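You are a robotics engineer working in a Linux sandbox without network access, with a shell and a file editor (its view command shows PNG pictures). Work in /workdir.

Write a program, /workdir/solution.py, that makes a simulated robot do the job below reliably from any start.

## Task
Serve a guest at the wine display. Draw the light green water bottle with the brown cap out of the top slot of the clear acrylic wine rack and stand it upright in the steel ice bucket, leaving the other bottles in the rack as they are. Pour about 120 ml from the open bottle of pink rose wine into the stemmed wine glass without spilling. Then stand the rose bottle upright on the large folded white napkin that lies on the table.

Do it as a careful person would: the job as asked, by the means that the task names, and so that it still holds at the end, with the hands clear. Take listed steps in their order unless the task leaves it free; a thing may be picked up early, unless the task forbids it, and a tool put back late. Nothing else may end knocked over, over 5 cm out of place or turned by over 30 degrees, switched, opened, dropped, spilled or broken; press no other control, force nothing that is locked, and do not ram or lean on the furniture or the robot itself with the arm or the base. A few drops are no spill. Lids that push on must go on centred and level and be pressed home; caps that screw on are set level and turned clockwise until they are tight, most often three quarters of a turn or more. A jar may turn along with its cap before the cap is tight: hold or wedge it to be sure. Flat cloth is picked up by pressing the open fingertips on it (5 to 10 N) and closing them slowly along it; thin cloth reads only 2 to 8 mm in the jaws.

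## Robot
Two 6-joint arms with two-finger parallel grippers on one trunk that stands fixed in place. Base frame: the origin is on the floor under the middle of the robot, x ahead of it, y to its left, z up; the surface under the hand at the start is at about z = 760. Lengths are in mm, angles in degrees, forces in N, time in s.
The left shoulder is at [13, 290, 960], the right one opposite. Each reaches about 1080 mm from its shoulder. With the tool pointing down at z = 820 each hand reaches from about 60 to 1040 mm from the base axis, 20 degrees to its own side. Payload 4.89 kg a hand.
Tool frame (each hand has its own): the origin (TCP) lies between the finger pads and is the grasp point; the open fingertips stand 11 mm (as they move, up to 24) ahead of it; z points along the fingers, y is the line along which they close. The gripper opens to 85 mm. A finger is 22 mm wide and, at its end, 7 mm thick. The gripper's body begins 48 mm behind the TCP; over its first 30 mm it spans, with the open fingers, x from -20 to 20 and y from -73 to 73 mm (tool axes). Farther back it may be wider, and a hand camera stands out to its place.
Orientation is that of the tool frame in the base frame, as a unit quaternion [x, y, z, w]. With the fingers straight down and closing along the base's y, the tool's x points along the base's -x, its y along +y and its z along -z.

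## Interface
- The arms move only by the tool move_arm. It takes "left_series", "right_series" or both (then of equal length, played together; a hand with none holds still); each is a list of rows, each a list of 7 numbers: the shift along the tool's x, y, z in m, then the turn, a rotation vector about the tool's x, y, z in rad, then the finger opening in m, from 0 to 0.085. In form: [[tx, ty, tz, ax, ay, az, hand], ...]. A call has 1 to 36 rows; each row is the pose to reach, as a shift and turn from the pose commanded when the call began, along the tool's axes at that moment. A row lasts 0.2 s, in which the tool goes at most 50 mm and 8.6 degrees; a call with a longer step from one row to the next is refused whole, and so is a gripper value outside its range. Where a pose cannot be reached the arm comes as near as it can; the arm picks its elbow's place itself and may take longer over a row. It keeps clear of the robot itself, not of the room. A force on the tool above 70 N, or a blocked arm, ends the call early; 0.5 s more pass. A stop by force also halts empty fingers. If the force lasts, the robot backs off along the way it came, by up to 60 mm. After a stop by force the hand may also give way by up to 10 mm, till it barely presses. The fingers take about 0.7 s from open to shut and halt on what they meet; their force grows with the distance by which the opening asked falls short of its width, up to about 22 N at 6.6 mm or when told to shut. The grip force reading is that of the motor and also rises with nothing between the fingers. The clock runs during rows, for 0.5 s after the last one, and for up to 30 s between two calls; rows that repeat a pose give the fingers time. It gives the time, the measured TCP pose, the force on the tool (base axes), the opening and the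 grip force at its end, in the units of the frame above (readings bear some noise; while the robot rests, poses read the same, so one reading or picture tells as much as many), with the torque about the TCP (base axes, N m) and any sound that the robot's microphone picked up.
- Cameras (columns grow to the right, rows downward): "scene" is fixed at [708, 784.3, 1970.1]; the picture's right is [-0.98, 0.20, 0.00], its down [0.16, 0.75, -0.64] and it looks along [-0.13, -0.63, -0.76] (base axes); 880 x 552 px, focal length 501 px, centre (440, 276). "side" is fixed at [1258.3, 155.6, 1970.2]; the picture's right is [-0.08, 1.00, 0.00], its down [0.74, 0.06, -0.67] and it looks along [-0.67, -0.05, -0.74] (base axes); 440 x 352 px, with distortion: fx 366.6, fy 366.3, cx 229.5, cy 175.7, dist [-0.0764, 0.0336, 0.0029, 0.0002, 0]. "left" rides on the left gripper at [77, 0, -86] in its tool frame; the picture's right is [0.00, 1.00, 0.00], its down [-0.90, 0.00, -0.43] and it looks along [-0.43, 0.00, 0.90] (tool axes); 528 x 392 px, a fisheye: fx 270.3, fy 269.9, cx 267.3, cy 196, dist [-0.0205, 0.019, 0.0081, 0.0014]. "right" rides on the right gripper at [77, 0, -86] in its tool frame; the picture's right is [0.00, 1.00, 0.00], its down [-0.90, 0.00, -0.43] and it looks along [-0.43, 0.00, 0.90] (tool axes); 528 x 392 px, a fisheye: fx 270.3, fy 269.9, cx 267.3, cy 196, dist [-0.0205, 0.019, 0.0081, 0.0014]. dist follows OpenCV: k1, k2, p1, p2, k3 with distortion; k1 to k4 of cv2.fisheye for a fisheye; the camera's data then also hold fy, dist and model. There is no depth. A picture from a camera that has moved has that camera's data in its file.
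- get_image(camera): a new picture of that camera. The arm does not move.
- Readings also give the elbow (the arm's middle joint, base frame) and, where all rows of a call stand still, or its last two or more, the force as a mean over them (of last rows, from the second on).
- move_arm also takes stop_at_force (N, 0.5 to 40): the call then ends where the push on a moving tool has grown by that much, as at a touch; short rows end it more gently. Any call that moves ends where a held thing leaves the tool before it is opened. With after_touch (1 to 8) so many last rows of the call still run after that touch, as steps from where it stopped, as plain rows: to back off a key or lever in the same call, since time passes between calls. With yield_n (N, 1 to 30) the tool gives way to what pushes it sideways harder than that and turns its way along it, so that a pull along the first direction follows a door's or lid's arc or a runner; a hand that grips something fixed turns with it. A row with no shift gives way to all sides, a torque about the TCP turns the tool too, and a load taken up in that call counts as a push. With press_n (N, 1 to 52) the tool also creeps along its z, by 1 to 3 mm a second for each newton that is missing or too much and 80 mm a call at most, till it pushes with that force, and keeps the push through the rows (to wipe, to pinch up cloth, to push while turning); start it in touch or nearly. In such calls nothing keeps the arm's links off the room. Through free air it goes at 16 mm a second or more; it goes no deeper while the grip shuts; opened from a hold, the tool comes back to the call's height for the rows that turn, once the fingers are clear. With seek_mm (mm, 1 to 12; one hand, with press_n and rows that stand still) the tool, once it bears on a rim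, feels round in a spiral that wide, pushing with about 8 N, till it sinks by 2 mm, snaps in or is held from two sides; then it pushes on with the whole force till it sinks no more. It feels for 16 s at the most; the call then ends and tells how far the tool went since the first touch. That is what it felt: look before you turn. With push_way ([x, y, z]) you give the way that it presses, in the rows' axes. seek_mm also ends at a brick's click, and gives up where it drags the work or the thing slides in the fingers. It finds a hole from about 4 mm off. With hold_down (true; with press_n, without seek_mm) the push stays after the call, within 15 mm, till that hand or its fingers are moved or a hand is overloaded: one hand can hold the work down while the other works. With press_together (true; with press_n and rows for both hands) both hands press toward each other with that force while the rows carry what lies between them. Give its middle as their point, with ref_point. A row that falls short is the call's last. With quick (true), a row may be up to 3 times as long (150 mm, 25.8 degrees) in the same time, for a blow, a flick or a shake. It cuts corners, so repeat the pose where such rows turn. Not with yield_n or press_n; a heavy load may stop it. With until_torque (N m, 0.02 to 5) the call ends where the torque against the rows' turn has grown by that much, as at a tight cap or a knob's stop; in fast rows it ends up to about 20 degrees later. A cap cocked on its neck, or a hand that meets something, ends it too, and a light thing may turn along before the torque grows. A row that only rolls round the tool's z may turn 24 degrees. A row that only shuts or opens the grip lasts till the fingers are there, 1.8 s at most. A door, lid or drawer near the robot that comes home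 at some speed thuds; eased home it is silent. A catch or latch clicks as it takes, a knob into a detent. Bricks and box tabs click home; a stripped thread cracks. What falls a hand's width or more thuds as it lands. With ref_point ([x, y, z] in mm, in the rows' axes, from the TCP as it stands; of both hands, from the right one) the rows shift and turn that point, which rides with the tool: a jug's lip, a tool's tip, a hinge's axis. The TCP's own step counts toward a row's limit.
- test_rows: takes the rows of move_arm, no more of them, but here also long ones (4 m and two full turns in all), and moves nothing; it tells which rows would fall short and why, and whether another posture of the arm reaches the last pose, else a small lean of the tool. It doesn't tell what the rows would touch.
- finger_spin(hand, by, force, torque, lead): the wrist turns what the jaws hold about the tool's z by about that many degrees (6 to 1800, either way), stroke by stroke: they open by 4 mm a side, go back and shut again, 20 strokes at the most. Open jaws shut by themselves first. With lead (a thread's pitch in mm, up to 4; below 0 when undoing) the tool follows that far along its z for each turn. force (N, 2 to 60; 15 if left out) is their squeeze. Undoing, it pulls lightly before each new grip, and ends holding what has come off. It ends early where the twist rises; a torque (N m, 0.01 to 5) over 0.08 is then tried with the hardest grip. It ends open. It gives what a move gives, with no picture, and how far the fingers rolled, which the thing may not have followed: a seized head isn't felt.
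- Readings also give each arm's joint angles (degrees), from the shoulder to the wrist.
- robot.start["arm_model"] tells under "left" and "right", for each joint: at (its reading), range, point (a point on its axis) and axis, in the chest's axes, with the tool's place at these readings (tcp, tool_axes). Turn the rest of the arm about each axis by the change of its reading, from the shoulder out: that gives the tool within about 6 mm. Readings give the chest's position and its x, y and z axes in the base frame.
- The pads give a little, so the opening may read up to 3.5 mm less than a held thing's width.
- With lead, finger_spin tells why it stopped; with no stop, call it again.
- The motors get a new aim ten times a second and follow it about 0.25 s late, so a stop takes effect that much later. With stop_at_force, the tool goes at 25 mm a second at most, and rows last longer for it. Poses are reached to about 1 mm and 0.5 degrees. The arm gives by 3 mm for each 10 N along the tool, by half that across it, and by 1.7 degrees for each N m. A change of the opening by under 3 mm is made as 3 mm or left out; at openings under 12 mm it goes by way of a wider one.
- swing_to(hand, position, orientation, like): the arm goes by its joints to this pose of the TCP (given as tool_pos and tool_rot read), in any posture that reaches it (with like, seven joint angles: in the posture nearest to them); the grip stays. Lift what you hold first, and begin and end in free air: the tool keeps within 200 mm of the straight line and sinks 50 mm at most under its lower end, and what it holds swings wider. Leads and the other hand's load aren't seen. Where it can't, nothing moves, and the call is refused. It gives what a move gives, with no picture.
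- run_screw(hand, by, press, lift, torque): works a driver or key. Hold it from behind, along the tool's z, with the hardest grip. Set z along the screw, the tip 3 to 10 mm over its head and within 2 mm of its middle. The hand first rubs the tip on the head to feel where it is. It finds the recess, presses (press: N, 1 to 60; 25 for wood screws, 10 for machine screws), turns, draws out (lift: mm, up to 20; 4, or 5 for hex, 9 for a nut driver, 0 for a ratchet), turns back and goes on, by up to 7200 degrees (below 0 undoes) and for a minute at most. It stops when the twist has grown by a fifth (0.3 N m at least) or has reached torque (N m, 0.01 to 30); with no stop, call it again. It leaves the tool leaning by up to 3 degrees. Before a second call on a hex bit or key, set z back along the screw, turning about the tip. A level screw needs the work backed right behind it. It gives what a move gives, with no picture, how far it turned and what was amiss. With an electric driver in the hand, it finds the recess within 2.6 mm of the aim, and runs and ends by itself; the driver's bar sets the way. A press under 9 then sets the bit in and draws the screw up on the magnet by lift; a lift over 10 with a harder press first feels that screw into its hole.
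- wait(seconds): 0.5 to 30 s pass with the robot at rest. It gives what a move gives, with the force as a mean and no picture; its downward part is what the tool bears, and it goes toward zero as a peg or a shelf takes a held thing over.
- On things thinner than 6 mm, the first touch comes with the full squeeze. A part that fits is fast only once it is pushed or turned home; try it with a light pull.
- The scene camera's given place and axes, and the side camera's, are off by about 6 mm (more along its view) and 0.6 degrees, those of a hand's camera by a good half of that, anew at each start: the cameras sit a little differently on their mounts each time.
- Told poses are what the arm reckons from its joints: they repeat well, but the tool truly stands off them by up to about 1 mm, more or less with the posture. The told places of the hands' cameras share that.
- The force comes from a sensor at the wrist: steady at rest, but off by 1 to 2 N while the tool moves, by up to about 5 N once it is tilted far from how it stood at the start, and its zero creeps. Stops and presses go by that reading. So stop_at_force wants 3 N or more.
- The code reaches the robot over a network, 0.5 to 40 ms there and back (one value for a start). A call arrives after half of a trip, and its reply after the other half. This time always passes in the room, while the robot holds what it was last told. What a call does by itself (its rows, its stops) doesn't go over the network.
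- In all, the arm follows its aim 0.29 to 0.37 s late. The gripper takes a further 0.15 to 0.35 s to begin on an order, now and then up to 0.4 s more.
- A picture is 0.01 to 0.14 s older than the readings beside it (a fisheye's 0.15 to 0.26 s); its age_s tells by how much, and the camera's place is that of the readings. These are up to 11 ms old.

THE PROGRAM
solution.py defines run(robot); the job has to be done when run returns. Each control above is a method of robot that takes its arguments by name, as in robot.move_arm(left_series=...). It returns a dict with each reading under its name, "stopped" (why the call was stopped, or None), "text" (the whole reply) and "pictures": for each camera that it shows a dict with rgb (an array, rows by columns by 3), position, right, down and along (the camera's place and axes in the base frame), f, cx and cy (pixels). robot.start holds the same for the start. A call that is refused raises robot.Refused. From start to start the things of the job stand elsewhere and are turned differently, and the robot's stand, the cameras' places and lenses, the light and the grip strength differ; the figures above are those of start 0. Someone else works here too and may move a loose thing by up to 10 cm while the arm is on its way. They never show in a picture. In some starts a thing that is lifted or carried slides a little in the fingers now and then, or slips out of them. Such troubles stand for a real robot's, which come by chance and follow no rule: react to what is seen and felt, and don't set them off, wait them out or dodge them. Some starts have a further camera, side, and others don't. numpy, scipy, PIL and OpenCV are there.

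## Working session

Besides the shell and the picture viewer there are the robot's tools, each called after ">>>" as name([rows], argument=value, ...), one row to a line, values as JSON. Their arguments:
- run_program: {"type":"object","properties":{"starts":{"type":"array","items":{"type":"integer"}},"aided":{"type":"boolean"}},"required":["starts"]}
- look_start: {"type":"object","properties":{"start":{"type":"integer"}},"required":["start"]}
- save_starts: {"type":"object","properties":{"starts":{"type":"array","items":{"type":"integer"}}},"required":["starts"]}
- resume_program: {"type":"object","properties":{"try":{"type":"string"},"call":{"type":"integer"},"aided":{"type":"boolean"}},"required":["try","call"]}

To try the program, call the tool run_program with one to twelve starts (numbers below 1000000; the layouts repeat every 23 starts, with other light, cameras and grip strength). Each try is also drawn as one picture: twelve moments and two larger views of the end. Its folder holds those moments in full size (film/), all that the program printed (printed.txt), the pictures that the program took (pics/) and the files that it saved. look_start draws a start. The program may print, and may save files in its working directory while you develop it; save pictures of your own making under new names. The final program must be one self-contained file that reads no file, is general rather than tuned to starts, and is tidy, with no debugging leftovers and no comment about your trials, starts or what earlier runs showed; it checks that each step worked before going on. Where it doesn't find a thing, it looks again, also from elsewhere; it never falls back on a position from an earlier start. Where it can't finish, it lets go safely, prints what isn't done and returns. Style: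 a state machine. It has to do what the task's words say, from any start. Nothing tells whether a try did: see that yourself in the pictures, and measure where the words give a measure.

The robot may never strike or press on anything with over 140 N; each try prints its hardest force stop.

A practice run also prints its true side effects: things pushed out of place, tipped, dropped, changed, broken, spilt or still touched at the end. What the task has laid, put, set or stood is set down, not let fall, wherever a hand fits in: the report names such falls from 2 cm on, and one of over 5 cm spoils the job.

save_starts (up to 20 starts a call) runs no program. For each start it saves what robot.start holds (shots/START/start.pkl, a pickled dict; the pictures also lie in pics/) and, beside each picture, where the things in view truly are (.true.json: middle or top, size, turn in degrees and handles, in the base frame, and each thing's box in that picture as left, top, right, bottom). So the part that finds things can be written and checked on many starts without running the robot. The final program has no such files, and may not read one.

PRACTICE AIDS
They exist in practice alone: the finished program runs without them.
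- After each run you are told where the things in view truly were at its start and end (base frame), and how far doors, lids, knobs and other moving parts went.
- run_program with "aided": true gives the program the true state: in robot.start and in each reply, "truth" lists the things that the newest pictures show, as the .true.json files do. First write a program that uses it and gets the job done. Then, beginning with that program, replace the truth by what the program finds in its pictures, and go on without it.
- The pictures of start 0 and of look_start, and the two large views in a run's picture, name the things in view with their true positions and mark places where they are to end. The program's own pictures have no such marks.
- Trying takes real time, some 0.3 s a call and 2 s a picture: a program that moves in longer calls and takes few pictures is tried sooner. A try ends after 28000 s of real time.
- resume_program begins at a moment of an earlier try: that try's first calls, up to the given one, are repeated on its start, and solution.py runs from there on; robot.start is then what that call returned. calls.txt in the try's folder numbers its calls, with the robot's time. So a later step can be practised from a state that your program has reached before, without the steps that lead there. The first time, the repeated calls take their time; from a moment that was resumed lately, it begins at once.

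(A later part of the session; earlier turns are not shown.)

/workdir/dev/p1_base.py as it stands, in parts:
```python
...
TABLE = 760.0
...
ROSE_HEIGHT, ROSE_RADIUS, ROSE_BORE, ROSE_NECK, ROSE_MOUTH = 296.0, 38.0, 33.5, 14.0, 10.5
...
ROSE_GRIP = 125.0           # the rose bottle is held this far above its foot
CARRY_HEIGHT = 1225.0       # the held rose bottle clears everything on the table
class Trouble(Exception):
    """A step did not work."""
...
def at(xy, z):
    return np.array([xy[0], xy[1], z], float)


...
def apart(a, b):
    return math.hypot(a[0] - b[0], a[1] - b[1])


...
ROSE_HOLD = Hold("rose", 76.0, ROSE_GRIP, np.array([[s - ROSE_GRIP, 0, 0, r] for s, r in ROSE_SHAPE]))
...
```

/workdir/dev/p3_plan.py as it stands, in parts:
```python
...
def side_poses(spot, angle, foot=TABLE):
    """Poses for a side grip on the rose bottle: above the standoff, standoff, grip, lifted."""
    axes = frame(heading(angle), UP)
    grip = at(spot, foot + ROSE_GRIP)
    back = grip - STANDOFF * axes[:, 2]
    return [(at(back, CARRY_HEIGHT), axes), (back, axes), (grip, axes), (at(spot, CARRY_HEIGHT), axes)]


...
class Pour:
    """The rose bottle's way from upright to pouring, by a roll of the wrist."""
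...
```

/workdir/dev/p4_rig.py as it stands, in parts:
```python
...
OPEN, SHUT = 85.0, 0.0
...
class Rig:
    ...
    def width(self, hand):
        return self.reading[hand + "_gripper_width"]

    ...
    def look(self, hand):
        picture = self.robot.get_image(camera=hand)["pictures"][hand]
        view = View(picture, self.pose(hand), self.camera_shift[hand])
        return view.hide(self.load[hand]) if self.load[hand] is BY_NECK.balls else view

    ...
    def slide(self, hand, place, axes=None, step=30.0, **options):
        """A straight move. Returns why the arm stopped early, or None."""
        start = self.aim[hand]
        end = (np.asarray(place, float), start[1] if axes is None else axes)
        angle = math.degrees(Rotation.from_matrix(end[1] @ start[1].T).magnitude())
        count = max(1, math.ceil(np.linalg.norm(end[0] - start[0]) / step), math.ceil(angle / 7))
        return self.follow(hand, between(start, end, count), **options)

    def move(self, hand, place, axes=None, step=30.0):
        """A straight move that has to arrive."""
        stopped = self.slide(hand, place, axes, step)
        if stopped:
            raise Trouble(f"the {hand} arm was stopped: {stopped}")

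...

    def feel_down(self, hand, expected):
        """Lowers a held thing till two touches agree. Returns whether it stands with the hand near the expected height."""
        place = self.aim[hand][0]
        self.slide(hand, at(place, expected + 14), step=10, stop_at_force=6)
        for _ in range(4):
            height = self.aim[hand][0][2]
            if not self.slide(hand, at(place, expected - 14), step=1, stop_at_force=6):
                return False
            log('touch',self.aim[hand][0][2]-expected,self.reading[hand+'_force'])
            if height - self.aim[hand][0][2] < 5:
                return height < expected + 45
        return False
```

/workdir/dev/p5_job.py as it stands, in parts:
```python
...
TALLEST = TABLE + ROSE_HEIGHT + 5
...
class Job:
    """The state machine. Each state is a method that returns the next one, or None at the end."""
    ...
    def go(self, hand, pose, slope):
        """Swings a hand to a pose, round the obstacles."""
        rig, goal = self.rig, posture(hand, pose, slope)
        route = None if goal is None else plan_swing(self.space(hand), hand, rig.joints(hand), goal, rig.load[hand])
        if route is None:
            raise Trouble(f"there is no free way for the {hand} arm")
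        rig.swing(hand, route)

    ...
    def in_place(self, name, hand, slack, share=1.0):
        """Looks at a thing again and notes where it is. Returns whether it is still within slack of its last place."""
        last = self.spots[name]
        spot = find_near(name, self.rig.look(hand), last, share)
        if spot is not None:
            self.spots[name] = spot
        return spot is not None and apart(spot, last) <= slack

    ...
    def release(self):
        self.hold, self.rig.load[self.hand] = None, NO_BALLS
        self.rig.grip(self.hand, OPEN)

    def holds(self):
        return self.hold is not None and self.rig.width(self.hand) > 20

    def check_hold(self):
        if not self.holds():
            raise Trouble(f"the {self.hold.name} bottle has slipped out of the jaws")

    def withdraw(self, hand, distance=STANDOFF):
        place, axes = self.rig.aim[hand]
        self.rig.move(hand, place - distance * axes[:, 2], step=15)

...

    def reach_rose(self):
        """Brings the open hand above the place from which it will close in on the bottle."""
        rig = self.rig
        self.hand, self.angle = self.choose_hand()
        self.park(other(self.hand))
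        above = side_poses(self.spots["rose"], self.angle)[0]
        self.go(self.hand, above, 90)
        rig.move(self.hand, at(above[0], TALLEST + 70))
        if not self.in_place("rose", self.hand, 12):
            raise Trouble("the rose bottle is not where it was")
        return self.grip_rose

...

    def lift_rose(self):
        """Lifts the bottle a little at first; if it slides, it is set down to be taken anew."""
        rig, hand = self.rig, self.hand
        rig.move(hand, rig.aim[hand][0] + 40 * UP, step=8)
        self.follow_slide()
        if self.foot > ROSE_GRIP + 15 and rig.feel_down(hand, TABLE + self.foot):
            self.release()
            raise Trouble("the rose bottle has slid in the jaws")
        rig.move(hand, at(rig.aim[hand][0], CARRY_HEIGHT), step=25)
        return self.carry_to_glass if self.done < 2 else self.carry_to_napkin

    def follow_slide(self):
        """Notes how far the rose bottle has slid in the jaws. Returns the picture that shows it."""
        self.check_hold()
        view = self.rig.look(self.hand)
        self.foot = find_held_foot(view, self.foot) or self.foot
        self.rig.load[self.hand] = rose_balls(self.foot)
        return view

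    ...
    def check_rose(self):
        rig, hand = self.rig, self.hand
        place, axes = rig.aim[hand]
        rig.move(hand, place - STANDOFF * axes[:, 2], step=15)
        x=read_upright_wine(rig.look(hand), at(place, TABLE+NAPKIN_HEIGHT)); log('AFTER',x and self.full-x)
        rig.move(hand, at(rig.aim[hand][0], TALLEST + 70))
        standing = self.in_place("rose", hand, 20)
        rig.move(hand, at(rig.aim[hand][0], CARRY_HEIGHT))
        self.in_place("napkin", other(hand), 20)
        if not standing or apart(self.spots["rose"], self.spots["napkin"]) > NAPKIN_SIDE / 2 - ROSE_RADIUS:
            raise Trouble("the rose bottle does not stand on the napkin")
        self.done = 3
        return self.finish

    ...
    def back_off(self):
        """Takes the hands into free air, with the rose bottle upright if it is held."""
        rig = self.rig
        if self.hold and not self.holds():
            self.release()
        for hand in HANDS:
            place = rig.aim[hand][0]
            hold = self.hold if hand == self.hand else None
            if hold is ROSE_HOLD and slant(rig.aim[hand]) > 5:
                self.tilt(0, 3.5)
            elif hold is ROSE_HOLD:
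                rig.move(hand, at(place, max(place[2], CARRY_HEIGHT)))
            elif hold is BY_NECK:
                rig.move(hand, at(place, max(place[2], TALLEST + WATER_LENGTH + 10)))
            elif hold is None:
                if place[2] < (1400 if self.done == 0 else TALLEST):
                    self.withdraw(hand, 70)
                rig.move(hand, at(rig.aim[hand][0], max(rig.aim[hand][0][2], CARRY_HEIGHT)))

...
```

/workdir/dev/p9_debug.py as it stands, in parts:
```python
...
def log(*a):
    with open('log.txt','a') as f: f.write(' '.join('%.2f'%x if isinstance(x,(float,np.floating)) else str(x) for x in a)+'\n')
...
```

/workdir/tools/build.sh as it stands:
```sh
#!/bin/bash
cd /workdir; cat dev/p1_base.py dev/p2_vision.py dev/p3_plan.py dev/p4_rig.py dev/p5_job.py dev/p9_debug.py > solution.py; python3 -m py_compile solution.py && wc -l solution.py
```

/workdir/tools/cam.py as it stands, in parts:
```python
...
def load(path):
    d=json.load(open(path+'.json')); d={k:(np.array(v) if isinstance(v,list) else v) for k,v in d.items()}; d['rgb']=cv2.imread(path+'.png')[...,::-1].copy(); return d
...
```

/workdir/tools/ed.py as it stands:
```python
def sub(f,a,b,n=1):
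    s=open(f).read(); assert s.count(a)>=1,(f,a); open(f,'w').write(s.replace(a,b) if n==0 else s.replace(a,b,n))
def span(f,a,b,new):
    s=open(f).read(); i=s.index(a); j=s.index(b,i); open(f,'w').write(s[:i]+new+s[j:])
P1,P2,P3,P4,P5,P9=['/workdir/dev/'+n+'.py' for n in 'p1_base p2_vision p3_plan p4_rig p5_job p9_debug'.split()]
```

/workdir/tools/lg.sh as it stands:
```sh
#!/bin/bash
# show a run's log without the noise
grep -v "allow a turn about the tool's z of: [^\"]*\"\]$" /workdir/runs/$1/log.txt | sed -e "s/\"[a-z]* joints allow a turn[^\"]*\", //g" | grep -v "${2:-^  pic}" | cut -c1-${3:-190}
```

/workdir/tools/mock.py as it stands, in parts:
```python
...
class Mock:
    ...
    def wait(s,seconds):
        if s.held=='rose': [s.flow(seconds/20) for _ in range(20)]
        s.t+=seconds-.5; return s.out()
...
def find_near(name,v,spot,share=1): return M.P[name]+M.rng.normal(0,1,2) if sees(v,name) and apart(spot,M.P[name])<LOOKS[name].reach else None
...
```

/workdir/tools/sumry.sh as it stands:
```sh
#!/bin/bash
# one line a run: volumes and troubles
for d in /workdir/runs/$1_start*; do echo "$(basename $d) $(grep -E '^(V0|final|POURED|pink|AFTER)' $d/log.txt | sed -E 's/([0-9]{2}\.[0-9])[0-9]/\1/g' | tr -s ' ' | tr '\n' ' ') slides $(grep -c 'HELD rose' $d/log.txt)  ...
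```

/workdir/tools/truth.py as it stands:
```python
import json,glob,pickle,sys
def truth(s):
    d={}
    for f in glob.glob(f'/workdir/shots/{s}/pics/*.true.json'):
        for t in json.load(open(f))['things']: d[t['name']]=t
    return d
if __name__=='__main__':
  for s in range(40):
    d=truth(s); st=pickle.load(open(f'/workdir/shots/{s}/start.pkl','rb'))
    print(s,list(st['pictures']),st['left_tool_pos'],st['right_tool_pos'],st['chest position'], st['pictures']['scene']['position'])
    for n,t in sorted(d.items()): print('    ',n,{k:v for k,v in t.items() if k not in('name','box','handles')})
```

View /workdir/v/a.png

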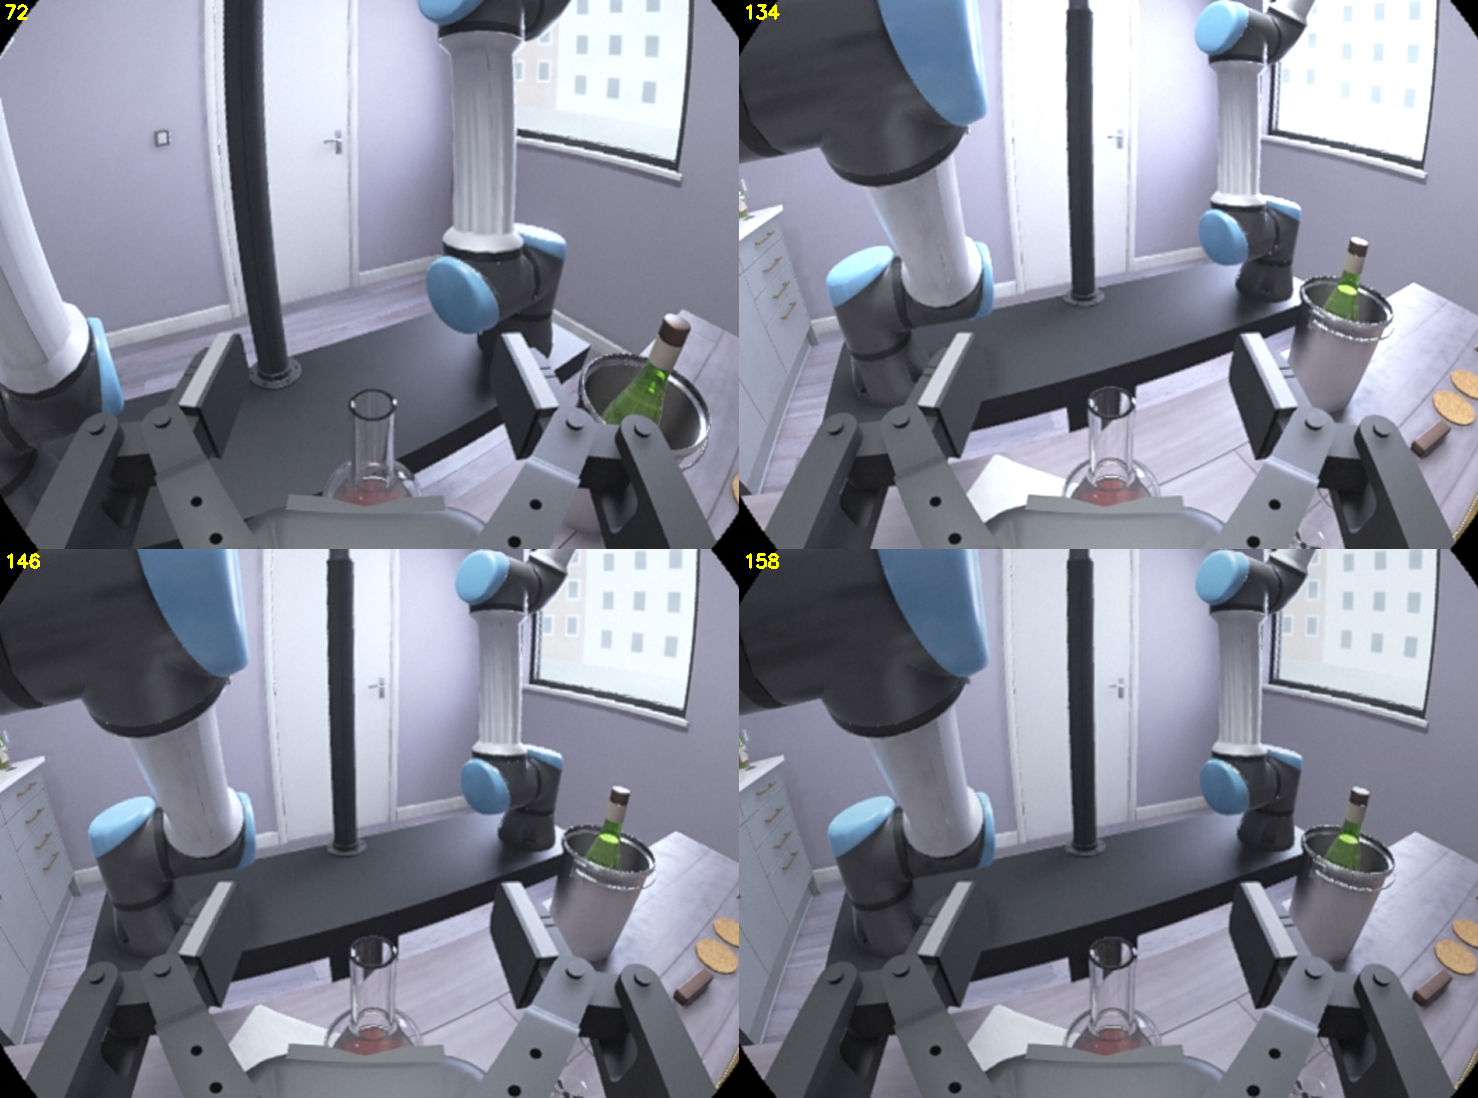

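```bash
cd /workdir; ls dev tools runs | head -150 | tr '\n' ' '; echo; cat tools/exp.sh; ls -t dev/e*.py | head -3; cat $(ls -t dev/e*.py | head -1); cat tools/mock.py
```

```text
dev: d1.py e1.py e2.py e3.py e4.py e5.py lib.py p1_base.py p2_vision.py p3_plan.py p4_rig.py p5_job.py p9_debug.py  runs: 003_start15 004_start15 005_start15 006_start15 007_start15 008_start0 008_start1 008_start11 008_start2 008_start3 008_start4 008_start5 008_start7 008_start8 008_start9 009_start2 010_start0 010_start11 010_start2 010_start4 010_start5 010_start6 011_start0 011_start11 012_start0 012_start15 013_start0 014_start0 014_start11 014_start18 014_start6 015_start1 015_start10 015_start12 015_start13 015_start14 015_start2 015_start3 015_start4 015_start5 015_start7 015_start8 015_start9 016_start1 016_start12 016_start6 016_start63 016_start89 017_start117 017_start141 017_start165 017_start189 017_start214 017_start238 017_start262 017_start286 017_start312 017_start336 017_start360 017_start384  tools: build.sh cam.py data.py dry.py ed.py exp.sh lg.sh mock.py mont.py pk.py plantest.py sumry.sh truth.py 
#!/bin/bash
# build the solution with an experiment appended: exp.sh file
cd /workdir; cat dev/p1_base.py dev/p2_vision.py dev/p3_plan.py dev/p4_rig.py dev/p5_job.py $1 dev/p9_debug.py > solution.py; python3 -m py_compile solution.py && wc -l solution.py
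dev/e2.py
dev/e1.py
dev/e5.py

def run(robot):
    job=Job(robot); rig=job.rig; job.done=1
    c=np.array(robot.T['mineral water bottle']); job.rack=np.array([c[0]-141.5,c[1],1202.5])
    st=job.survey
    while st!=job.pour:
        log('STATE',st.__name__,rig.reading['clock']); st=st()
    log('STATE','pour',rig.reading['clock'])
    h=job.hand; w=other(h); p=job.tipping; p.glass=job.spots['glass']-85*p.toward[:2]; p.reach=171
    lip=p.lip; p.lip=lambda t: lip(t)+15*UP
    V0=wine_volume(job.level); log('V0',job.level,V0,brim_tilt(V0))
    def now(): return math.degrees(math.acos(rig.pose(h)[1][2,0]))
    def shot(tag): log('shot',tag,now(),rig.reading['clock']); rig.look(h)
    rig.move(h,*p.pose(0)); rig.wait(1); shot('a')
    t=0
    for x in (45,60,68): t=job.tilt(t,x,3.5); rig.wait(1); shot('a')
    t=job.tilt(t,brim_tilt(V0),2); shot('b')
    goal=brim_tilt(V0-120)+1.4; log('goal',goal)
    t=job.tilt(t,brim_tilt(V0)+2,0.4); shot('b')
    while t<goal-1e-6: t=job.tilt(t,min(goal,t+1),0.15); shot('b')
    for i in range(4): rig.wait(2); shot('c')
    for x in (68,60,45,0): t=job.tilt(t,x,3); rig.wait(1.5); shot('d')
    rig.look(w)
"""Kinematic mock with stubbed vision. usage: mock.py [-v] [events] starts..."""
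import sys,pickle,time; sys.path.insert(0,'/workdir/tools')
from truth import truth
for f in ('p1_base','p2_vision','p3_plan','p4_rig','p5_job'): exec(compile(open(f'/workdir/dev/{f}.py').read(),f,'exec'))
np.set_printoptions(precision=1,suppress=True,linewidth=200)
VERB='-v' in sys.argv; EV=[a[2:] for a in sys.argv if a.startswith('--')]
def log(*a):
    if a[0]=='STATE': M.state=a[1]; M.event()
    if VERB and a[0] in('STATE','choose','pour plan','napkin plan','POURED') : print('   ',*a)
class Mock:
    class Refused(Exception): pass
    def __init__(s,n):
        s.start=pickle.load(open(f'/workdir/shots/{n%23}/start.pkl','rb')); s.L=dict(s.start); d=truth(n%23); s.rng=np.random.default_rng(n)
        s.P={k:np.array((d[x].get('centre') or d[x].get('top'))[:2],float) for k,x in dict(water='mineral water bottle',rose='rose wine bottle',bucket='wine bucket',glass='wine glass',napkin='folded napkin').items()}
        s.P['tumbler']=s.P['water']+(-266,-407); s.tip=at(s.P['water']-(141.5,0),1202)
        s.Q={h:np.delete(s.L[h+'_joint angles'],2) for h in HANDS}; s.held=None; s.hand=None; s.vol=s.rng.uniform(510,705); s.v0=s.vol; s.t=0; s.least=(999,); s.ev=list(EV); s.W={h:85 for h in HANDS}; s.calls=0; s.pics=0; s.inb=False; s.rack=s.tip.copy(); s.by={}
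    def event(s):
        for e in list(s.ev):
            what,name,state=e.split(':')
            if state==s.state:
                s.ev.remove(e)
                if what=='move':
                    R=dict(rose=38,bucket=86,glass=41,napkin=100,tumbler=40)
                    while True:
                        p=s.P[name]+heading(s.rng.uniform(0,360))[:2]*s.rng.uniform(40,100)
                        if all(apart(p,s.P[k])>R[name]+R[k]+8 for k in R if k!=name and k!=s.held) and p[0]-R[name]>s.tip[0]-480 and p[0]+R[name]<s.tip[0]+10: break
                    s.P[name]=p
                if what=='slip': s.W[s.hand]=0; s.held=None
    def out(s,stopped=None):
        s.L.setdefault('x',0)
        s.calls+=1; s.t+=.5
        for h,q in s.Q.items():
            p,R=forward(h,q); s.L[h+'_tool_pos']=p.tolist(); s.L[h+'_tool_rot']=Rotation.from_matrix(R).as_quat().tolist(); s.L[h+'_joint angles']=np.insert(q,2,0).tolist(); s.L[h+'_gripper_width']=s.W[h]
        s.L['clock']=s.t; s.L['stopped']=stopped; s.L['text']=''; return dict(s.L)
    def check(s,h):
        S=Space(); x,y=s.rack[:2]; S.boxes+=[((x-12,y-95,0),(2000,y+95,1070)),((x-12,y-95,0),(2000,y-58,1145)),((x-12,y+58,0),(2000,y+95,1145)),((x+91,y-180,0),(2000,y+180,1335)),((x-8,y+195,0),(2000,2000,1620))]; S.cylinders+=[(x-143,y-815,66,1360),(*s.P['tumbler'],40,852)]
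        if s.state not in('place_water','check_water') : S.cylinders+=[(*s.P['bucket'],86,950)]+[(*s.P['bucket'],22,1047)]*int(s.inb)
        if s.state!='pour': S.cylinders+=[(*s.P['glass'],41,965)]
        if s.held!='rose' and s.state not in('grip_rose','check_rose','recover','place_rose'): S.cylinders+=[(*s.P['rose'],38,985),(*s.P['rose'],15,1057)]
        load=lambda k:{'cap':BY_CAP.balls,'body':BY_BODY.balls,'neck':BY_NECK.balls,'rose':ROSE_HOLD.balls}.get(s.held,NO_BALLS) if k==s.hand and s.state not in('take_body','hand_over') else NO_BALLS
        S.add_balls(*arm_balls(other(h),s.Q[other(h)],load(other(h))))
        p=forward(h,s.Q[h])[0]
        st=s.state in('draw_water','grip_rose','lift_rose','place_rose') or (s.state=='place_water' and p[2]<1100) or (s.state=='turn_water' and h=='right' and p[0]>x-61)
        c=round(S.clearance(h,s.Q[h],load(h),st)); s.least=min(s.least,(c,s.state,h)); s.by[s.state]=min(s.by.get(s.state,999),c)
    def move_arm(s,**k):
        for h in HANDS:
            if h+'_series' in k:
                p0,R0=forward(h,s.Q[h]); last=(p0,R0)
                for r in k[h+'_series']:
                    p=p0+R0@r[:3]*1000; R=R0@Rotation.from_rotvec(r[3:6]).as_matrix(); sol=inverse(h,(p,R))
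                    assert np.linalg.norm(p-last[0])<50 and Rotation.from_matrix(R@last[1].T).magnitude()<math.radians(8.6),('long row',s.state); last=(p,R)
                    if not sol: print('NO IK',s.state,p); return s.out()
                    q=min(sol,key=lambda q:abs(q-s.Q[h]).sum())
                    if abs(q-s.Q[h]).max()>25: print('JUMP',s.state,s.Q[h],q)
                    s.Q[h]=q; s.t+=.2; s.check(h)
                    if r[6]==0 and s.W[h]==85:
                        k2='rose' if s.inb and apart(p,s.P['rose'])<6 else None if s.inb else {None:'cap','cap':'body','body':'neck'}[s.held]
                        s.W[h]={'cap':32,'neck':32,'body':77,'rose':75.6,None:0}[k2]
                        if k2: s.hand,s.held=h,k2
                    if s.held=='cap' and h==s.hand: s.tip=p-CAP_GRIP*AHEAD
                    if r[6]>0.08 and s.W[h]<85:
                        s.W[h]=85
                        if h==s.hand:
                            if s.held=='rose': s.P['rose']=p[:2]; s.z=p[2]
                            if s.held=='neck': s.inb=apart(p,s.P['bucket'])<25 and p[2]<1015
                            s.held=None
                    if s.hand==h and s.held and 'stop_at_force' in k and p[2]<{'neck':1012,'rose':892}.get(s.held,0): return s.out('touch')
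                    if s.hand==h and s.held=='rose': s.flow(.2)
        if s.held=='rose': s.flow(.5)
        return s.out()
    def flow(s,dt):
        tilt=math.degrees(math.acos(min(1,forward(s.hand,s.Q[s.hand])[1][2,0]))); s.vol-=dt*10*max(0,tilt-brim_tilt(s.vol)-1.0)
    def swing_to(s,hand,position,orientation,like):
        for q in np.linspace(s.Q[hand],np.delete(like,2),8): s.Q[hand]=q; s.check(hand)
        s.t+=1.5; return s.out()
    def wait(s,seconds):
        if s.held=='rose': [s.flow(seconds/20) for _ in range(20)]
        s.t+=seconds-.5; return s.out()
    def get_image(s,camera):
        s.pics+=1; p,R=forward(camera,s.Q[camera]); pic=dict(s.start['pictures'][camera]); pic['rgb']=pic['rgb'][:8,:8]; pic['position']=p+R@CAMERA_PLACE
        pic['right'],pic['down'],pic['along']=np.array([[0,1,0],[-0.9016,0,-0.4325],[-0.4325,0,0.9016]])@R.T
        return {'pictures':{camera:pic}}
def sees(v,name):
    c,r=v.project(at(M.P[name],760+HEIGHTS.get(name,92))); return 10<c<518 and 10<r<350 and not (name=='glass' and M.P[name][0]>630 and v.place[2]>1490)
def find_camera_shift(v): return np.zeros(3)
def find_anywhere(name,views,b=None): return M.P[name]+M.rng.normal(0,2,2) if sum(sees(v,name) for v in views)>1 else None
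def find_near(name,v,spot,share=1): return M.P[name]+M.rng.normal(0,1,2) if sees(v,name) and apart(spot,M.P[name])<LOOKS[name].reach else None
def spot_cap(v): return M.tip+(10,2,0)
def fit_cap(views,guess,steps=0,axis=AHEAD): return M.tip if axis[0] else guess
def find_rose_foot(v,foot): return at(M.P['rose'],760) if apart(foot,M.P['rose'])<10 else None
def read_upright_wine(v,foot): return M.vol+M.rng.normal(0,2.5)
def find_held_foot(v,last): return 125+M.rng.normal(0,1.5)
def read_tilted_wine(v,foot,e): return M.vol+M.rng.normal(0,2.5)
def shows_wine(v,g): return M.v0-M.vol>20
for n in [int(a) for a in sys.argv[1:] if a[0]!='-']:
    if n%23==21: continue
    M=Mock(n); t=time.time(); import io,contextlib; buf=io.StringIO()
    with contextlib.redirect_stdout(sys.stdout if VERB else buf): run(M)
    print(n,'ok' if M.inb and apart(M.P['rose'],M.P['napkin'])<30 and abs(M.v0-M.vol-120)<15 else 'FAIL',round(M.v0-M.vol),M.hand,M.least,'t',round(M.t),'calls',M.calls,'pics',M.pics,'cpu',round(time.time()-t),M.by if VERB else '',[l for l in buf.getvalue().split('\n') if l and not l.startswith(('Poured','The guest'))])
```

```bash
cd /workdir; grep -h "^take" runs/01[67]*/log.txt | awk '{print $2, int($3+0.5)}' | sort | uniq -c; for d in runs/01[3-7]*; do n=$(grep -c 'HELD rose' $d/log.txt); if [ $n -gt 1 ]; then echo $d; grep -E 'HELD rose|STATE (lift_rose|carry_to_glass|pour|carry_to_napkin|place_rose)' $d/log.txt | sed -e 's/  HELD rose wine bottle//' -e 's/STATE //' | awk '{printf "%s | ", $0}' | tr -s ' ' | cut -c1-600; echo; fi; done | head -80
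```

```text
      1 left 31
     17 left 32
      6 left 33
      9 left 34
      1 left 35
      2 left 75
     11 right 75
     17 right 76
      6 right 77
runs/014_start11
 right [24.2 -0.26 1.05] tilt 0 97 159.10 | lift_rose 160.10 | right [18.1 0.03 0.75] tilt 1 101 167.30 | carry_to_glass 167.30 | pour 177.00 | right [13.92 0.48 0.51] tilt 76 117 188.60 | right [ 9.82 -0.13 -0.8 ] tilt 76 161 209.40 | carry_to_napkin 220.30 | place_rose 234.00 | right [ 3.3 0.36 -1.09] tilt 2 179 239.10 | 

runs/015_start1
 right [23.9 -0.49 -1.81] tilt 0 22 42.40 | lift_rose 43.40 | right [ 3.5 0.39 -3.34] tilt 0 24 45.40 | right [-3.4 0.23 -2.79] tilt 0 26 51.00 | carry_to_glass 51.00 | pour 57.70 | 

runs/015_start10
 right [23.69 -1.18 0.97] tilt 1 22 45.10 | lift_rose 46.20 | carry_to_glass 53.50 | right [17.5 -0.98 0.53] tilt 0 28 56.20 | pour 59.60 | right [14.95 0.08 0.88] tilt 45 36 66.20 | 

runs/015_start14
 right [22.9 0.05 0.12] tilt 0 21 42.80 | lift_rose 43.80 | carry_to_glass 50.90 | pour 59.20 | right [18.28 0.35 -0.55] tilt 60 67 96.40 | 

runs/015_start3
 right [23.5 -0.06 1.08] tilt 0 17 35.40 | lift_rose 36.40 | carry_to_glass 43.60 | right [17. -0.14 -0.91] tilt 1 23 45.70 | pour 48.30 | 

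runs/015_start7
 right [23.2 0.71 1.39] tilt 0 18 37.70 | lift_rose 38.70 | carry_to_glass 46.00 | pour 51.70 | right [11.8 -0.09 0.98] tilt 1 68 100.10 | 

runs/016_start1
 right [24.21 -0.35 -2.5 ] tilt 0 83 143.70 | lift_rose 143.70 | right [18.7 -0.4 -2.89] tilt 0 86 148.40 | carry_to_glass 148.40 | pour 154.90 | right [13.21 0.5 -3.54] tilt 0 112 192.40 | carry_to_napkin 192.40 | place_rose 208.00 | 

runs/016_start12
 right [23.09 0.85 4.86] tilt 0 84 146.20 | lift_rose 146.20 | carry_to_glass 150.90 | pour 157.60 | carry_to_napkin 196.50 | right [19.5 1.21 3.93] tilt 0 120 202.80 | place_rose 212.50 | right [14.8 1.44 2.69] tilt 0 130 216.80 | 

runs/016_start6
 left [23.2 -0.14 -3.27] tilt 0 80 142.00 | lift_rose 142.00 | left [-1.6 0.28 -3.4 ] tilt 0 81 143.70 | left [24.1 -0.03 -3.78] tilt 0 108 190.90 | lift_rose 190.90 | carry_to_glass 195.80 | left [16.1 0.57 -4.38] tilt 1 114 200.40 | left [11.78 0.05 -4.35] tilt 1 116 203.80 | pour 206.00 | left [ 4.61 0.48 -5.62] tilt 2 142 250.30 | carry_to_glass 252.10 | pour 256.60 | left [ 0.21 0.52 -6.14] tilt 2 159 271.70 | carry_to_glass 273.50 | pour 277.90 | carry_to_glass 294.80 | pour 300.20 | left [-5.5 0.53 -6.45] tilt 2 185 301.30 | carry_to_glass 318.10 | carry_to_glass 335.60 | carry_to_glass

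runs/016_start89
 right [23.7 0.76 -0.5 ] tilt 0 83 144.70 | lift_rose 144.70 | carry_to_glass 149.50 | pour 157.80 | carry_to_napkin 198.80 | place_rose 214.20 | right [29.7 0.69 0.86] tilt 0 163 276.90 | lift_rose 276.90 | carry_to_napkin 281.60 | place_rose 291.20 | 

runs/017_start141
 right [23. 0.07 2.19] tilt 0 78 143.60 | lift_rose 143.60 | right [18.4 0.35 2.05] tilt 0 81 148.40 | carry_to_glass 148.40 | pour 154.00 | right [12.79 -0. 0.75] tilt 49 89 159.20 | right [ 8.8 -0.09 1.01] tilt 0 113 198.90 | carry_to_napkin 198.90 | place_rose 210.10 | 

runs/017_start214
 right [23.1 0.44 2.45] tilt 0 79 139.70 | lift_rose 139.70 | right [-117.3 -3.21 10.1 ] tilt 2 82 142.90 | right [-117. -0.52 9.65] tilt 1 84 145.80 | carry_to_glass 145.80 | right [-119.63 0.96 11.96] tilt 1 86 148.30 | pour 152.40 | right [-123.51 20.83 11.53] tilt 40 92 157.40 | right [-119.4 51.12 11.1 ] tilt 57 99 164.50 | right [-112.32 80.68 9.89] tilt 46 106 174.90 | right [-145.43 20.15 10.36] tilt 60 115 190.20 | right [-147.78 7.26 9.99] tilt 46 118 193.90 | 

runs/017_start238
 right [23.3 0.26 0.81] tilt 0 80 141.10 | lift_rose 141.10 | carry_to_glass 145.90 | pour 152.70 | right [13.71 -0.37 -0.41] tilt 49 91 158.60 | carry_to_napkin 192.00 | place_rose 204.80 | right [ 9.6 -0.55 -0.72] tilt 1 124 213.40 | 

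runs/017_start262
 right [22.9 -0.05 1.19] tilt 0 82 141.10 | lift_rose 141.10 | carry_to_glass 145.90 | pour 151.50 | right [20.21 -0.38 1.3 ] tilt 50 93 156.60 | right [17.3 -0.28 0.08] tilt 0 115 191.60 | carry_to_napkin 191.60 | right [13.8 0. -0.13] tilt 0 119 197.10 | right [11.1 0.01 0.19] tilt 0 120 198.40 | place_rose 206.70 | 

runs/017_start312
 right [24. -0.37 -0.77] tilt 0 85 155.10 | lift_rose 155.10 | carry_to_glass 160.00 | right [18.6 0.4 -0.2] tilt 1 92 165.90 | pour 172.30 | right [10.21 -0.64 -1.44] tilt 0 121 212.20 | carry_to_napkin 212.20 | right [ 3.8 -0.23 -2.46] tilt 1 124 217.20 | right [-2.01 0.06 -1.96] tilt 1 127 221.20 | place_rose 227.40 | right [-7.81 0.58 -3.2 ] tilt 1 135 231.60 | 

runs/017_start336
 right [23.6 0.19 0.64] tilt 0 82 148.20 | lift_rose 148.20 | carry_to_glass 153.10 | pour 158.60 | right [18.9 -0.41 -0.43] tilt 0 114 198.50 | carry_to_napkin 198.50 | place_rose 215.00 | 

runs/017_start360
 right [24. 0.32 0.74] tilt 0 79 141.80 | lift_rose 141.80 | carry_to_glass 146.60 | pour 153.60 | right [19.62 -0.09 0.59] tilt 68 95 162.80 | right [15.27 0.28 -0.82] tilt 82 98 166.70 | right [ 7.61 0.69 -1.79] tilt 1 115 195.80 | carry_to_napkin 195.80 | place_rose 208.00 | 
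```

```bash
cd /workdir; cp -r dev /tmp/dev_bak_$(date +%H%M); python3 - <<'E'
exec(open('tools/ed.py').read())
span(P5,'    def holds(self):','    def check_hold','''    def holds(self):
        return self.rig.width(self.hand) > 0.6 * self.hold.width

''')
sub(P5,'''    def withdraw(self, hand''','''    def let_down(self):
        """Lets go of a bottle that has slipped. If the jaws have caught it, it is first lowered till it stands."""
        rig, hand = self.rig, self.hand
        rig.wait(1)
        if rig.width(hand) > 15 and not rig.feel_down(hand, TABLE + self.hold.foot, ROSE_HEIGHT - ROSE_GRIP):
            raise Trouble(f"the {self.hold.name} bottle did not come to stand")
        self.release()

    def withdraw(self, hand''')
sub(P5,'''        above = side_poses(self.spots["rose"], self.angle)[0]
        self.go(self.hand, above, 90)
        rig.move(self.hand, at(above[0], TALLEST + 70))
        if not self.in_place("rose", self.hand, 12):
''','''        self.go(self.hand, side_poses(self.spots["rose"], self.angle)[0], 90)
        if not self.see_mouth(12):
''')
sub(P5,'''will close in on the bottle."""
        rig = self.rig
''','''will close in on the bottle."""
''')
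sub(P5,'''    def reach_rose(self):''','''    def see_mouth(self, slack):
        """Whether the bottle's mouth shows within slack of its last place. Each height gives it another background."""
        rig, hand, last = self.rig, self.hand, self.spots["rose"]
        for above in (70, 110, 45):
            rig.move(hand, at(rig.aim[hand][0], TALLEST + above))
            spot = find_near("rose", rig.look(hand), last)
            if spot is not None:
                self.spots["rose"] = spot
                return apart(spot, last) <= slack
        return False

    def reach_rose(self):''')
span(P5,'    def lift_rose(self):','    def follow_slide','''    def lift_rose(self):
        """Lifts the bottle gently. If it slips, it is set down again to be taken anew."""
        rig, hand = self.rig, self.hand
        stopped = rig.slide(hand, at(rig.aim[hand][0], CARRY_HEIGHT), step=10)
        if not stopped:
            self.follow_slide()
        if stopped or self.foot > ROSE_GRIP + 15:
            self.let_down()
            raise Trouble("the rose bottle has slipped in the jaws")
        return self.carry_to_glass if self.done < 2 else self.carry_to_napkin

''')
sub(P5,'''        rig.move(hand, at(rig.aim[hand][0], TALLEST + 70))
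        standing = self.in_place("rose", hand, 20)
''','''        standing = self.see_mouth(20)
''')
sub(P5,'''        if self.hold and not self.holds():
            self.release()
''','''        if self.hold and not self.holds():
            self.let_down()
''')
sub(P4,'def feel_down(self, hand, expected):','def feel_down(self, hand, expected, slack=45.0):')
sub(P4,'expected + 45','expected + slack')
E
tools/build.sh; timeout 300 python3 tools/mock.py 0 6; timeout 200 python3 tools/mock.py --slip:x:lift_rose 0
```

```text
1403 solution.py
0 ok 112 right (1, 'take_body', 'right') t 231 calls 118 pics 31 cpu 3  []
6 ok 114 left (1, 'take_body', 'right') t 220 calls 113 pics 31 cpu 4  []
0 ok 109 right (-7, 'lift_rose', 'right') t 269 calls 137 pics 36 cpu 3  ['lift_rose: the rose bottle has slipped out of the jaws']
```

>>> run_program(starts=[214,6,1], aided=true)

```text
start 214: the program ran to its end; ended at 237 s after 138 calls; force stops 0; side effects: none; picture: runs/018_start214/film.png
truly, at the start (base frame, mm): mineral water bottle middle [846.0, -53.0, 1203.0], turned 90.0 degrees; wine bucket top [358.0, 285.0, 764.0], turned 90.0 degrees; rose wine bottle middle [280.0, -21.0, 908.0], turned 29.0 degrees; wine glass middle [576.0, -31.0, 862.0], turned -164.0 degrees; folded napkin middle [366.0, -261.0, 763.0], turned 47.0 degrees
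truly, at the end (base frame, mm): mineral water bottle middle [362.0, 279.0, 904.0], turned 138.0 degrees; rose wine bottle middle [364.0, -260.0, 915.0], turned 33.0 degrees; wine glass middle [576.0, -31.0, 862.0], turned -164.0 degrees; folded napkin middle [366.0, -261.0, 763.0], turned 47.0 degrees; screw cap middle [362.0, 279.0, 1038.0], turned 138.0 degrees
truly, parts that move: ice bucket handle turns from 93 (shut) to -93 (open) degrees: 93 at the start, 93 to 93 on the way, 93 at the end
The guest is served.

start 6: the program ran to its end; ended at 260 s after 147 calls; force stops 0; side effects: none; picture: runs/018_start6/film.png
truly, at the start (base frame, mm): mineral water bottle middle [896.0, -53.0, 1203.0], turned 90.0 degrees; wine bucket top [426.0, 37.0, 764.0], turned 169.0 degrees; rose wine bottle middle [606.0, 3.0, 908.0], turned 33.0 degrees; wine glass middle [601.0, -134.0, 862.0], turned 2.0 degrees; folded napkin middle [387.0, -232.0, 763.0], turned 30.0 degrees; bottle opener middle [850.0, 275.0, 1247.0], turned -15.0 degrees; ice bucket handle middle [438.0, 95.0, 927.0], turned to 93.0 degrees (shut 93.0, open -93.0); screw cap middle [753.0, 23.0, 1127.0], turned 90.0 degrees; wooden block sign middle [830.0, 480.0, 1265.0], turned -86.0 degrees; bottle stopper middle [830.0, 435.0, 1073.0], turned -80.0 degrees; bottle stopper middle [835.0, 315.0, 1009.0], turned -102.0 degrees; screw cap middle [762.0, -53.0, 1202.0], turned 90.0 degrees
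truly, at the end (base frame, mm): mineral water bottle middle [419.0, 42.0, 904.0], turned 137.0 degrees; rose wine bottle middle [395.0, -236.0, 915.0], turned 110.0 degrees; wine glass middle [601.0, -134.0, 862.0], turned 2.0 degrees; folded napkin middle [387.0, -232.0, 763.0], turned 30.0 degrees
truly, parts that move: ice bucket handle turns from 93 (shut) to -93 (open) degrees: 93 at the start, 93 to 93 on the way, 93 at the end
The guest is served.

start 1: the program ran to its end; ended at 239 s after 143 calls; force stops 0; side effects: none; picture: runs/018_start1/film.png
truly, at the start (base frame, mm): mineral water bottle middle [846.0, 47.0, 1203.0], turned 90.0 degrees; wine bucket top [504.0, 252.0, 764.0], turned -84.0 degrees; rose wine bottle middle [418.0, 19.0, 908.0], turned 107.0 degrees; wine glass middle [574.0, 58.0, 862.0], turned -25.0 degrees; folded napkin middle [372.0, -360.0, 763.0], turned 155.0 degrees
truly, at the end (base frame, mm): mineral water bottle middle [502.0, 247.0, 904.0], turned 133.0 degrees; rose wine bottle middle [372.0, -356.0, 915.0], turned 130.0 degrees; wine glass middle [574.0, 58.0, 862.0], turned -25.0 degrees; folded napkin middle [372.0, -360.0, 763.0], turned 155.0 degrees
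truly, parts that move: ice bucket handle turns from 93 (shut) to -93 (open) degrees: 93 at the start, 93 to 93 on the way, 93 at the end
The guest is served.
```

```bash
cd /workdir; tools/sumry.sh 018; for s in 214 6 1; do echo == $s; tools/lg.sh 018_start$s '^  pic' 160 | sed -n '/STATE lift_rose/,/STATE carry_to_glass/p' | head -30; done
```

```text
018_start1 V0 622.5 [624.0 622.2 618.6 625.3] final 84.3 84.2 POURED 107.5 pink 0.14 AFTER 100.7  slides 2 0 
018_start214 V0 587.2 [588.7 588.7 586.7 584.8] final 85.2 85.1 POURED 117.0 pink 0.12 AFTER 114.8  slides 2 0 
018_start6 V0 699.3 [696.9 697.7 697.7 704.7] final 82.3 82.7 POURED 111.4 pink 0.14 AFTER 117.5  slides 2 0 
== 214
STATE lift_rose 141.60
held 0.64 125.00
STATE carry_to_glass 149.00
== 6
STATE lift_rose 147.40
held 0.32 123.00
STATE carry_to_glass 154.80
== 1
STATE lift_rose 143.70
held 0.51 126.00
STATE carry_to_glass 151.10
```

```bash
cd /workdir; sed -n 78,86p runs/017_start214/calls.txt | cut -c1-200; cat > dev/e6.py <<'E'


def run(robot):
    job=Job(robot); rig=job.rig; job.done=1; job.rack=np.array([846-141.5,-53,1202.5])
    job.hand='right'; job.hold=ROSE_HOLD; rig.opening['right']=SHUT; rig.load['right']=ROSE_HOLD.balls
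    job.spots={'bucket':np.array([358.,285])}
    log('width',rig.width('right'),rig.aim['right'][0])
    real=job.survey
    def first():
        job.survey=real
        job.let_down()
        raise Trouble('slipped')
    job.survey=first
    job.run()
E
tools/exp.sh dev/e6.py
```

```text
78 138.0 s get_image
79 139.7 s move_arm
80 141.3 s move_arm
81 141.3 s get_image
82 142.9 s move_arm
83 143.7 s move_arm
84 145.8 s move_arm
85 146.6 s swing_to
86 148.3 s swing_to
1417 solution.py
```

>>> resume_program(try="017_start214", call=82, aided=true)

```text
start 214: the program ran to its end; ended at 277 s after 80 calls; force stops 0; side effects: none; picture: runs/019_start214/film.png
truly, at the start (base frame, mm): mineral water bottle middle [846.0, -53.0, 1203.0], turned 90.0 degrees; wine bucket top [358.0, 285.0, 764.0], turned 90.0 degrees; rose wine bottle middle [280.0, -21.0, 908.0], turned 29.0 degrees; wine glass middle [576.0, -31.0, 862.0], turned -164.0 degrees; folded napkin middle [366.0, -261.0, 763.0], turned 47.0 degrees
truly, at the end (base frame, mm): mineral water bottle middle [356.0, 279.0, 904.0], turned 132.0 degrees; rose wine bottle middle [365.0, -260.0, 915.0], turned 65.0 degrees; wine glass middle [576.0, -31.0, 862.0], turned -164.0 degrees; folded napkin middle [366.0, -261.0, 763.0], turned 47.0 degrees; screw cap middle [356.0, 279.0, 1038.0], turned 132.0 degrees
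truly, parts that move: ice bucket handle turns from 93 (shut) to -93 (open) degrees: 93 at the start, 93 to 93 on the way, 93 at the end
first: slipped
The guest is served.
```

```bash
cd /workdir; tools/lg.sh 019_start214 '^  pic' 170 | head -50; tools/sumry.sh 019
```

```text
  truth mineral water bottle [356.0, 279.0, 904.0] 0 142.90 
  truth wine bucket [358.0, 285.0, 764.0] 0 142.90 
  HELD rose wine bottle right [-117.3    -3.11    9.93] tilt 2 0 142.90
  truth wine glass [576.0, -31.0, 862.0] 0 142.90 
  truth folded napkin [366.0, -261.0, 763.0] 0 142.90 
width 27.60 [ 281.2  -23.1 1026.3]
STATE first 142.90
  stopped 2 stopped in row 1 (right hand): the force on the tool changed by as much as was asked; the commanded pose now lies on the row's line, as far along as the tool 
  text 2 ["stopped in row 1 (right hand): the force on the tool changed by as much as was asked; the commanded pose now lies on the row's line, as far along as the tool g
  stopped 3 stopped in row 4 (right hand): the force on the tool changed by as much as was asked; the commanded pose now lies on the row's line, as far along as the tool 
  text 3 ["stopped in row 4 (right hand): the force on the tool changed by as much as was asked; the commanded pose now lies on the row's line, as far along as the tool g
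touch 141.50 [2.0, -5.2, -1.8]
  truth rose wine bottle [269.0, -25.0, 908.0] 4 148.40 [array([ 330.,  310., 1480.]), array([ 281.,  -23., 1026.])]
TROUBLE first slipped 148.40
STATE recover 148.40
STATE survey 152.90
shift left [-4.    2.6   7.13]
shift right [ 1.4   2.27 -2.8 ]
anywhere bucket 0.94 0.32 [355.  277.5]
anywhere glass 0.55 0.07 [575.5 -33. ]
anywhere rose 0.87 0.13 [270. -28.]
anywhere tumbler 0.10 0.05 [ 585.5 -465.5]
anywhere napkin 0.93 0.48 [ 366. -262.]
STATE reach_rose 155.80
choose (45.0, 'right', 150)
near rose 0.80 [270.  -26.5]
STATE grip_rose 164.60
foot 0.93 [  0.4   -0.2  174.87]
level 0.91 174.75 588.78
level 0.73 175.00 590.55
  HELD rose wine bottle right [24.3   0.04  1.94] tilt 0 22 182.50
take right 75.70 31.00
STATE lift_rose 182.50
held 0.65 125.00
STATE carry_to_glass 189.90
pour plan 45.00 150 1
  HELD rose wine bottle right [20.2   0.49  1.55] tilt 0 26 192.50
watch 140
near glass 0.41 [578.5  -35.25]
held 0.56 128.50
STATE pour 196.10
held 0.51 128.00
tilt 40.52 50.11 584.81
near glass 0.33 [578.5  -33.75]
held 0.54 128.50
tilt 61.86 67.68 584.84
V0 587.24 [588.78 590.55 584.81 584.84]
held 0.39 127.50
creep -0.20 -0.51
creep -0.10 0.07
019_start214 V0 587.2 [588.7 590.5 584.8 584.8] final 85.2 85.2 POURED 123.2 pink 0.13 AFTER 248.7  slides 3 1 
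```

```bash
cd /workdir; cat > dev/e7.py <<'E'


_lip=Pour.lip
Pour.lip=lambda self,t: _lip(self,t)-85*self.toward
shows_wine=lambda v,g: True
def run(robot):
    job=Job(robot); job.done=1
    c=np.array(robot.T['mineral water bottle']); job.rack=np.array([c[0]-141.5,c[1],1202.5])
    job.carry_to_napkin=lambda: None
    job.run()
E
tools/exp.sh dev/e7.py
```

```text
1413 solution.py
```

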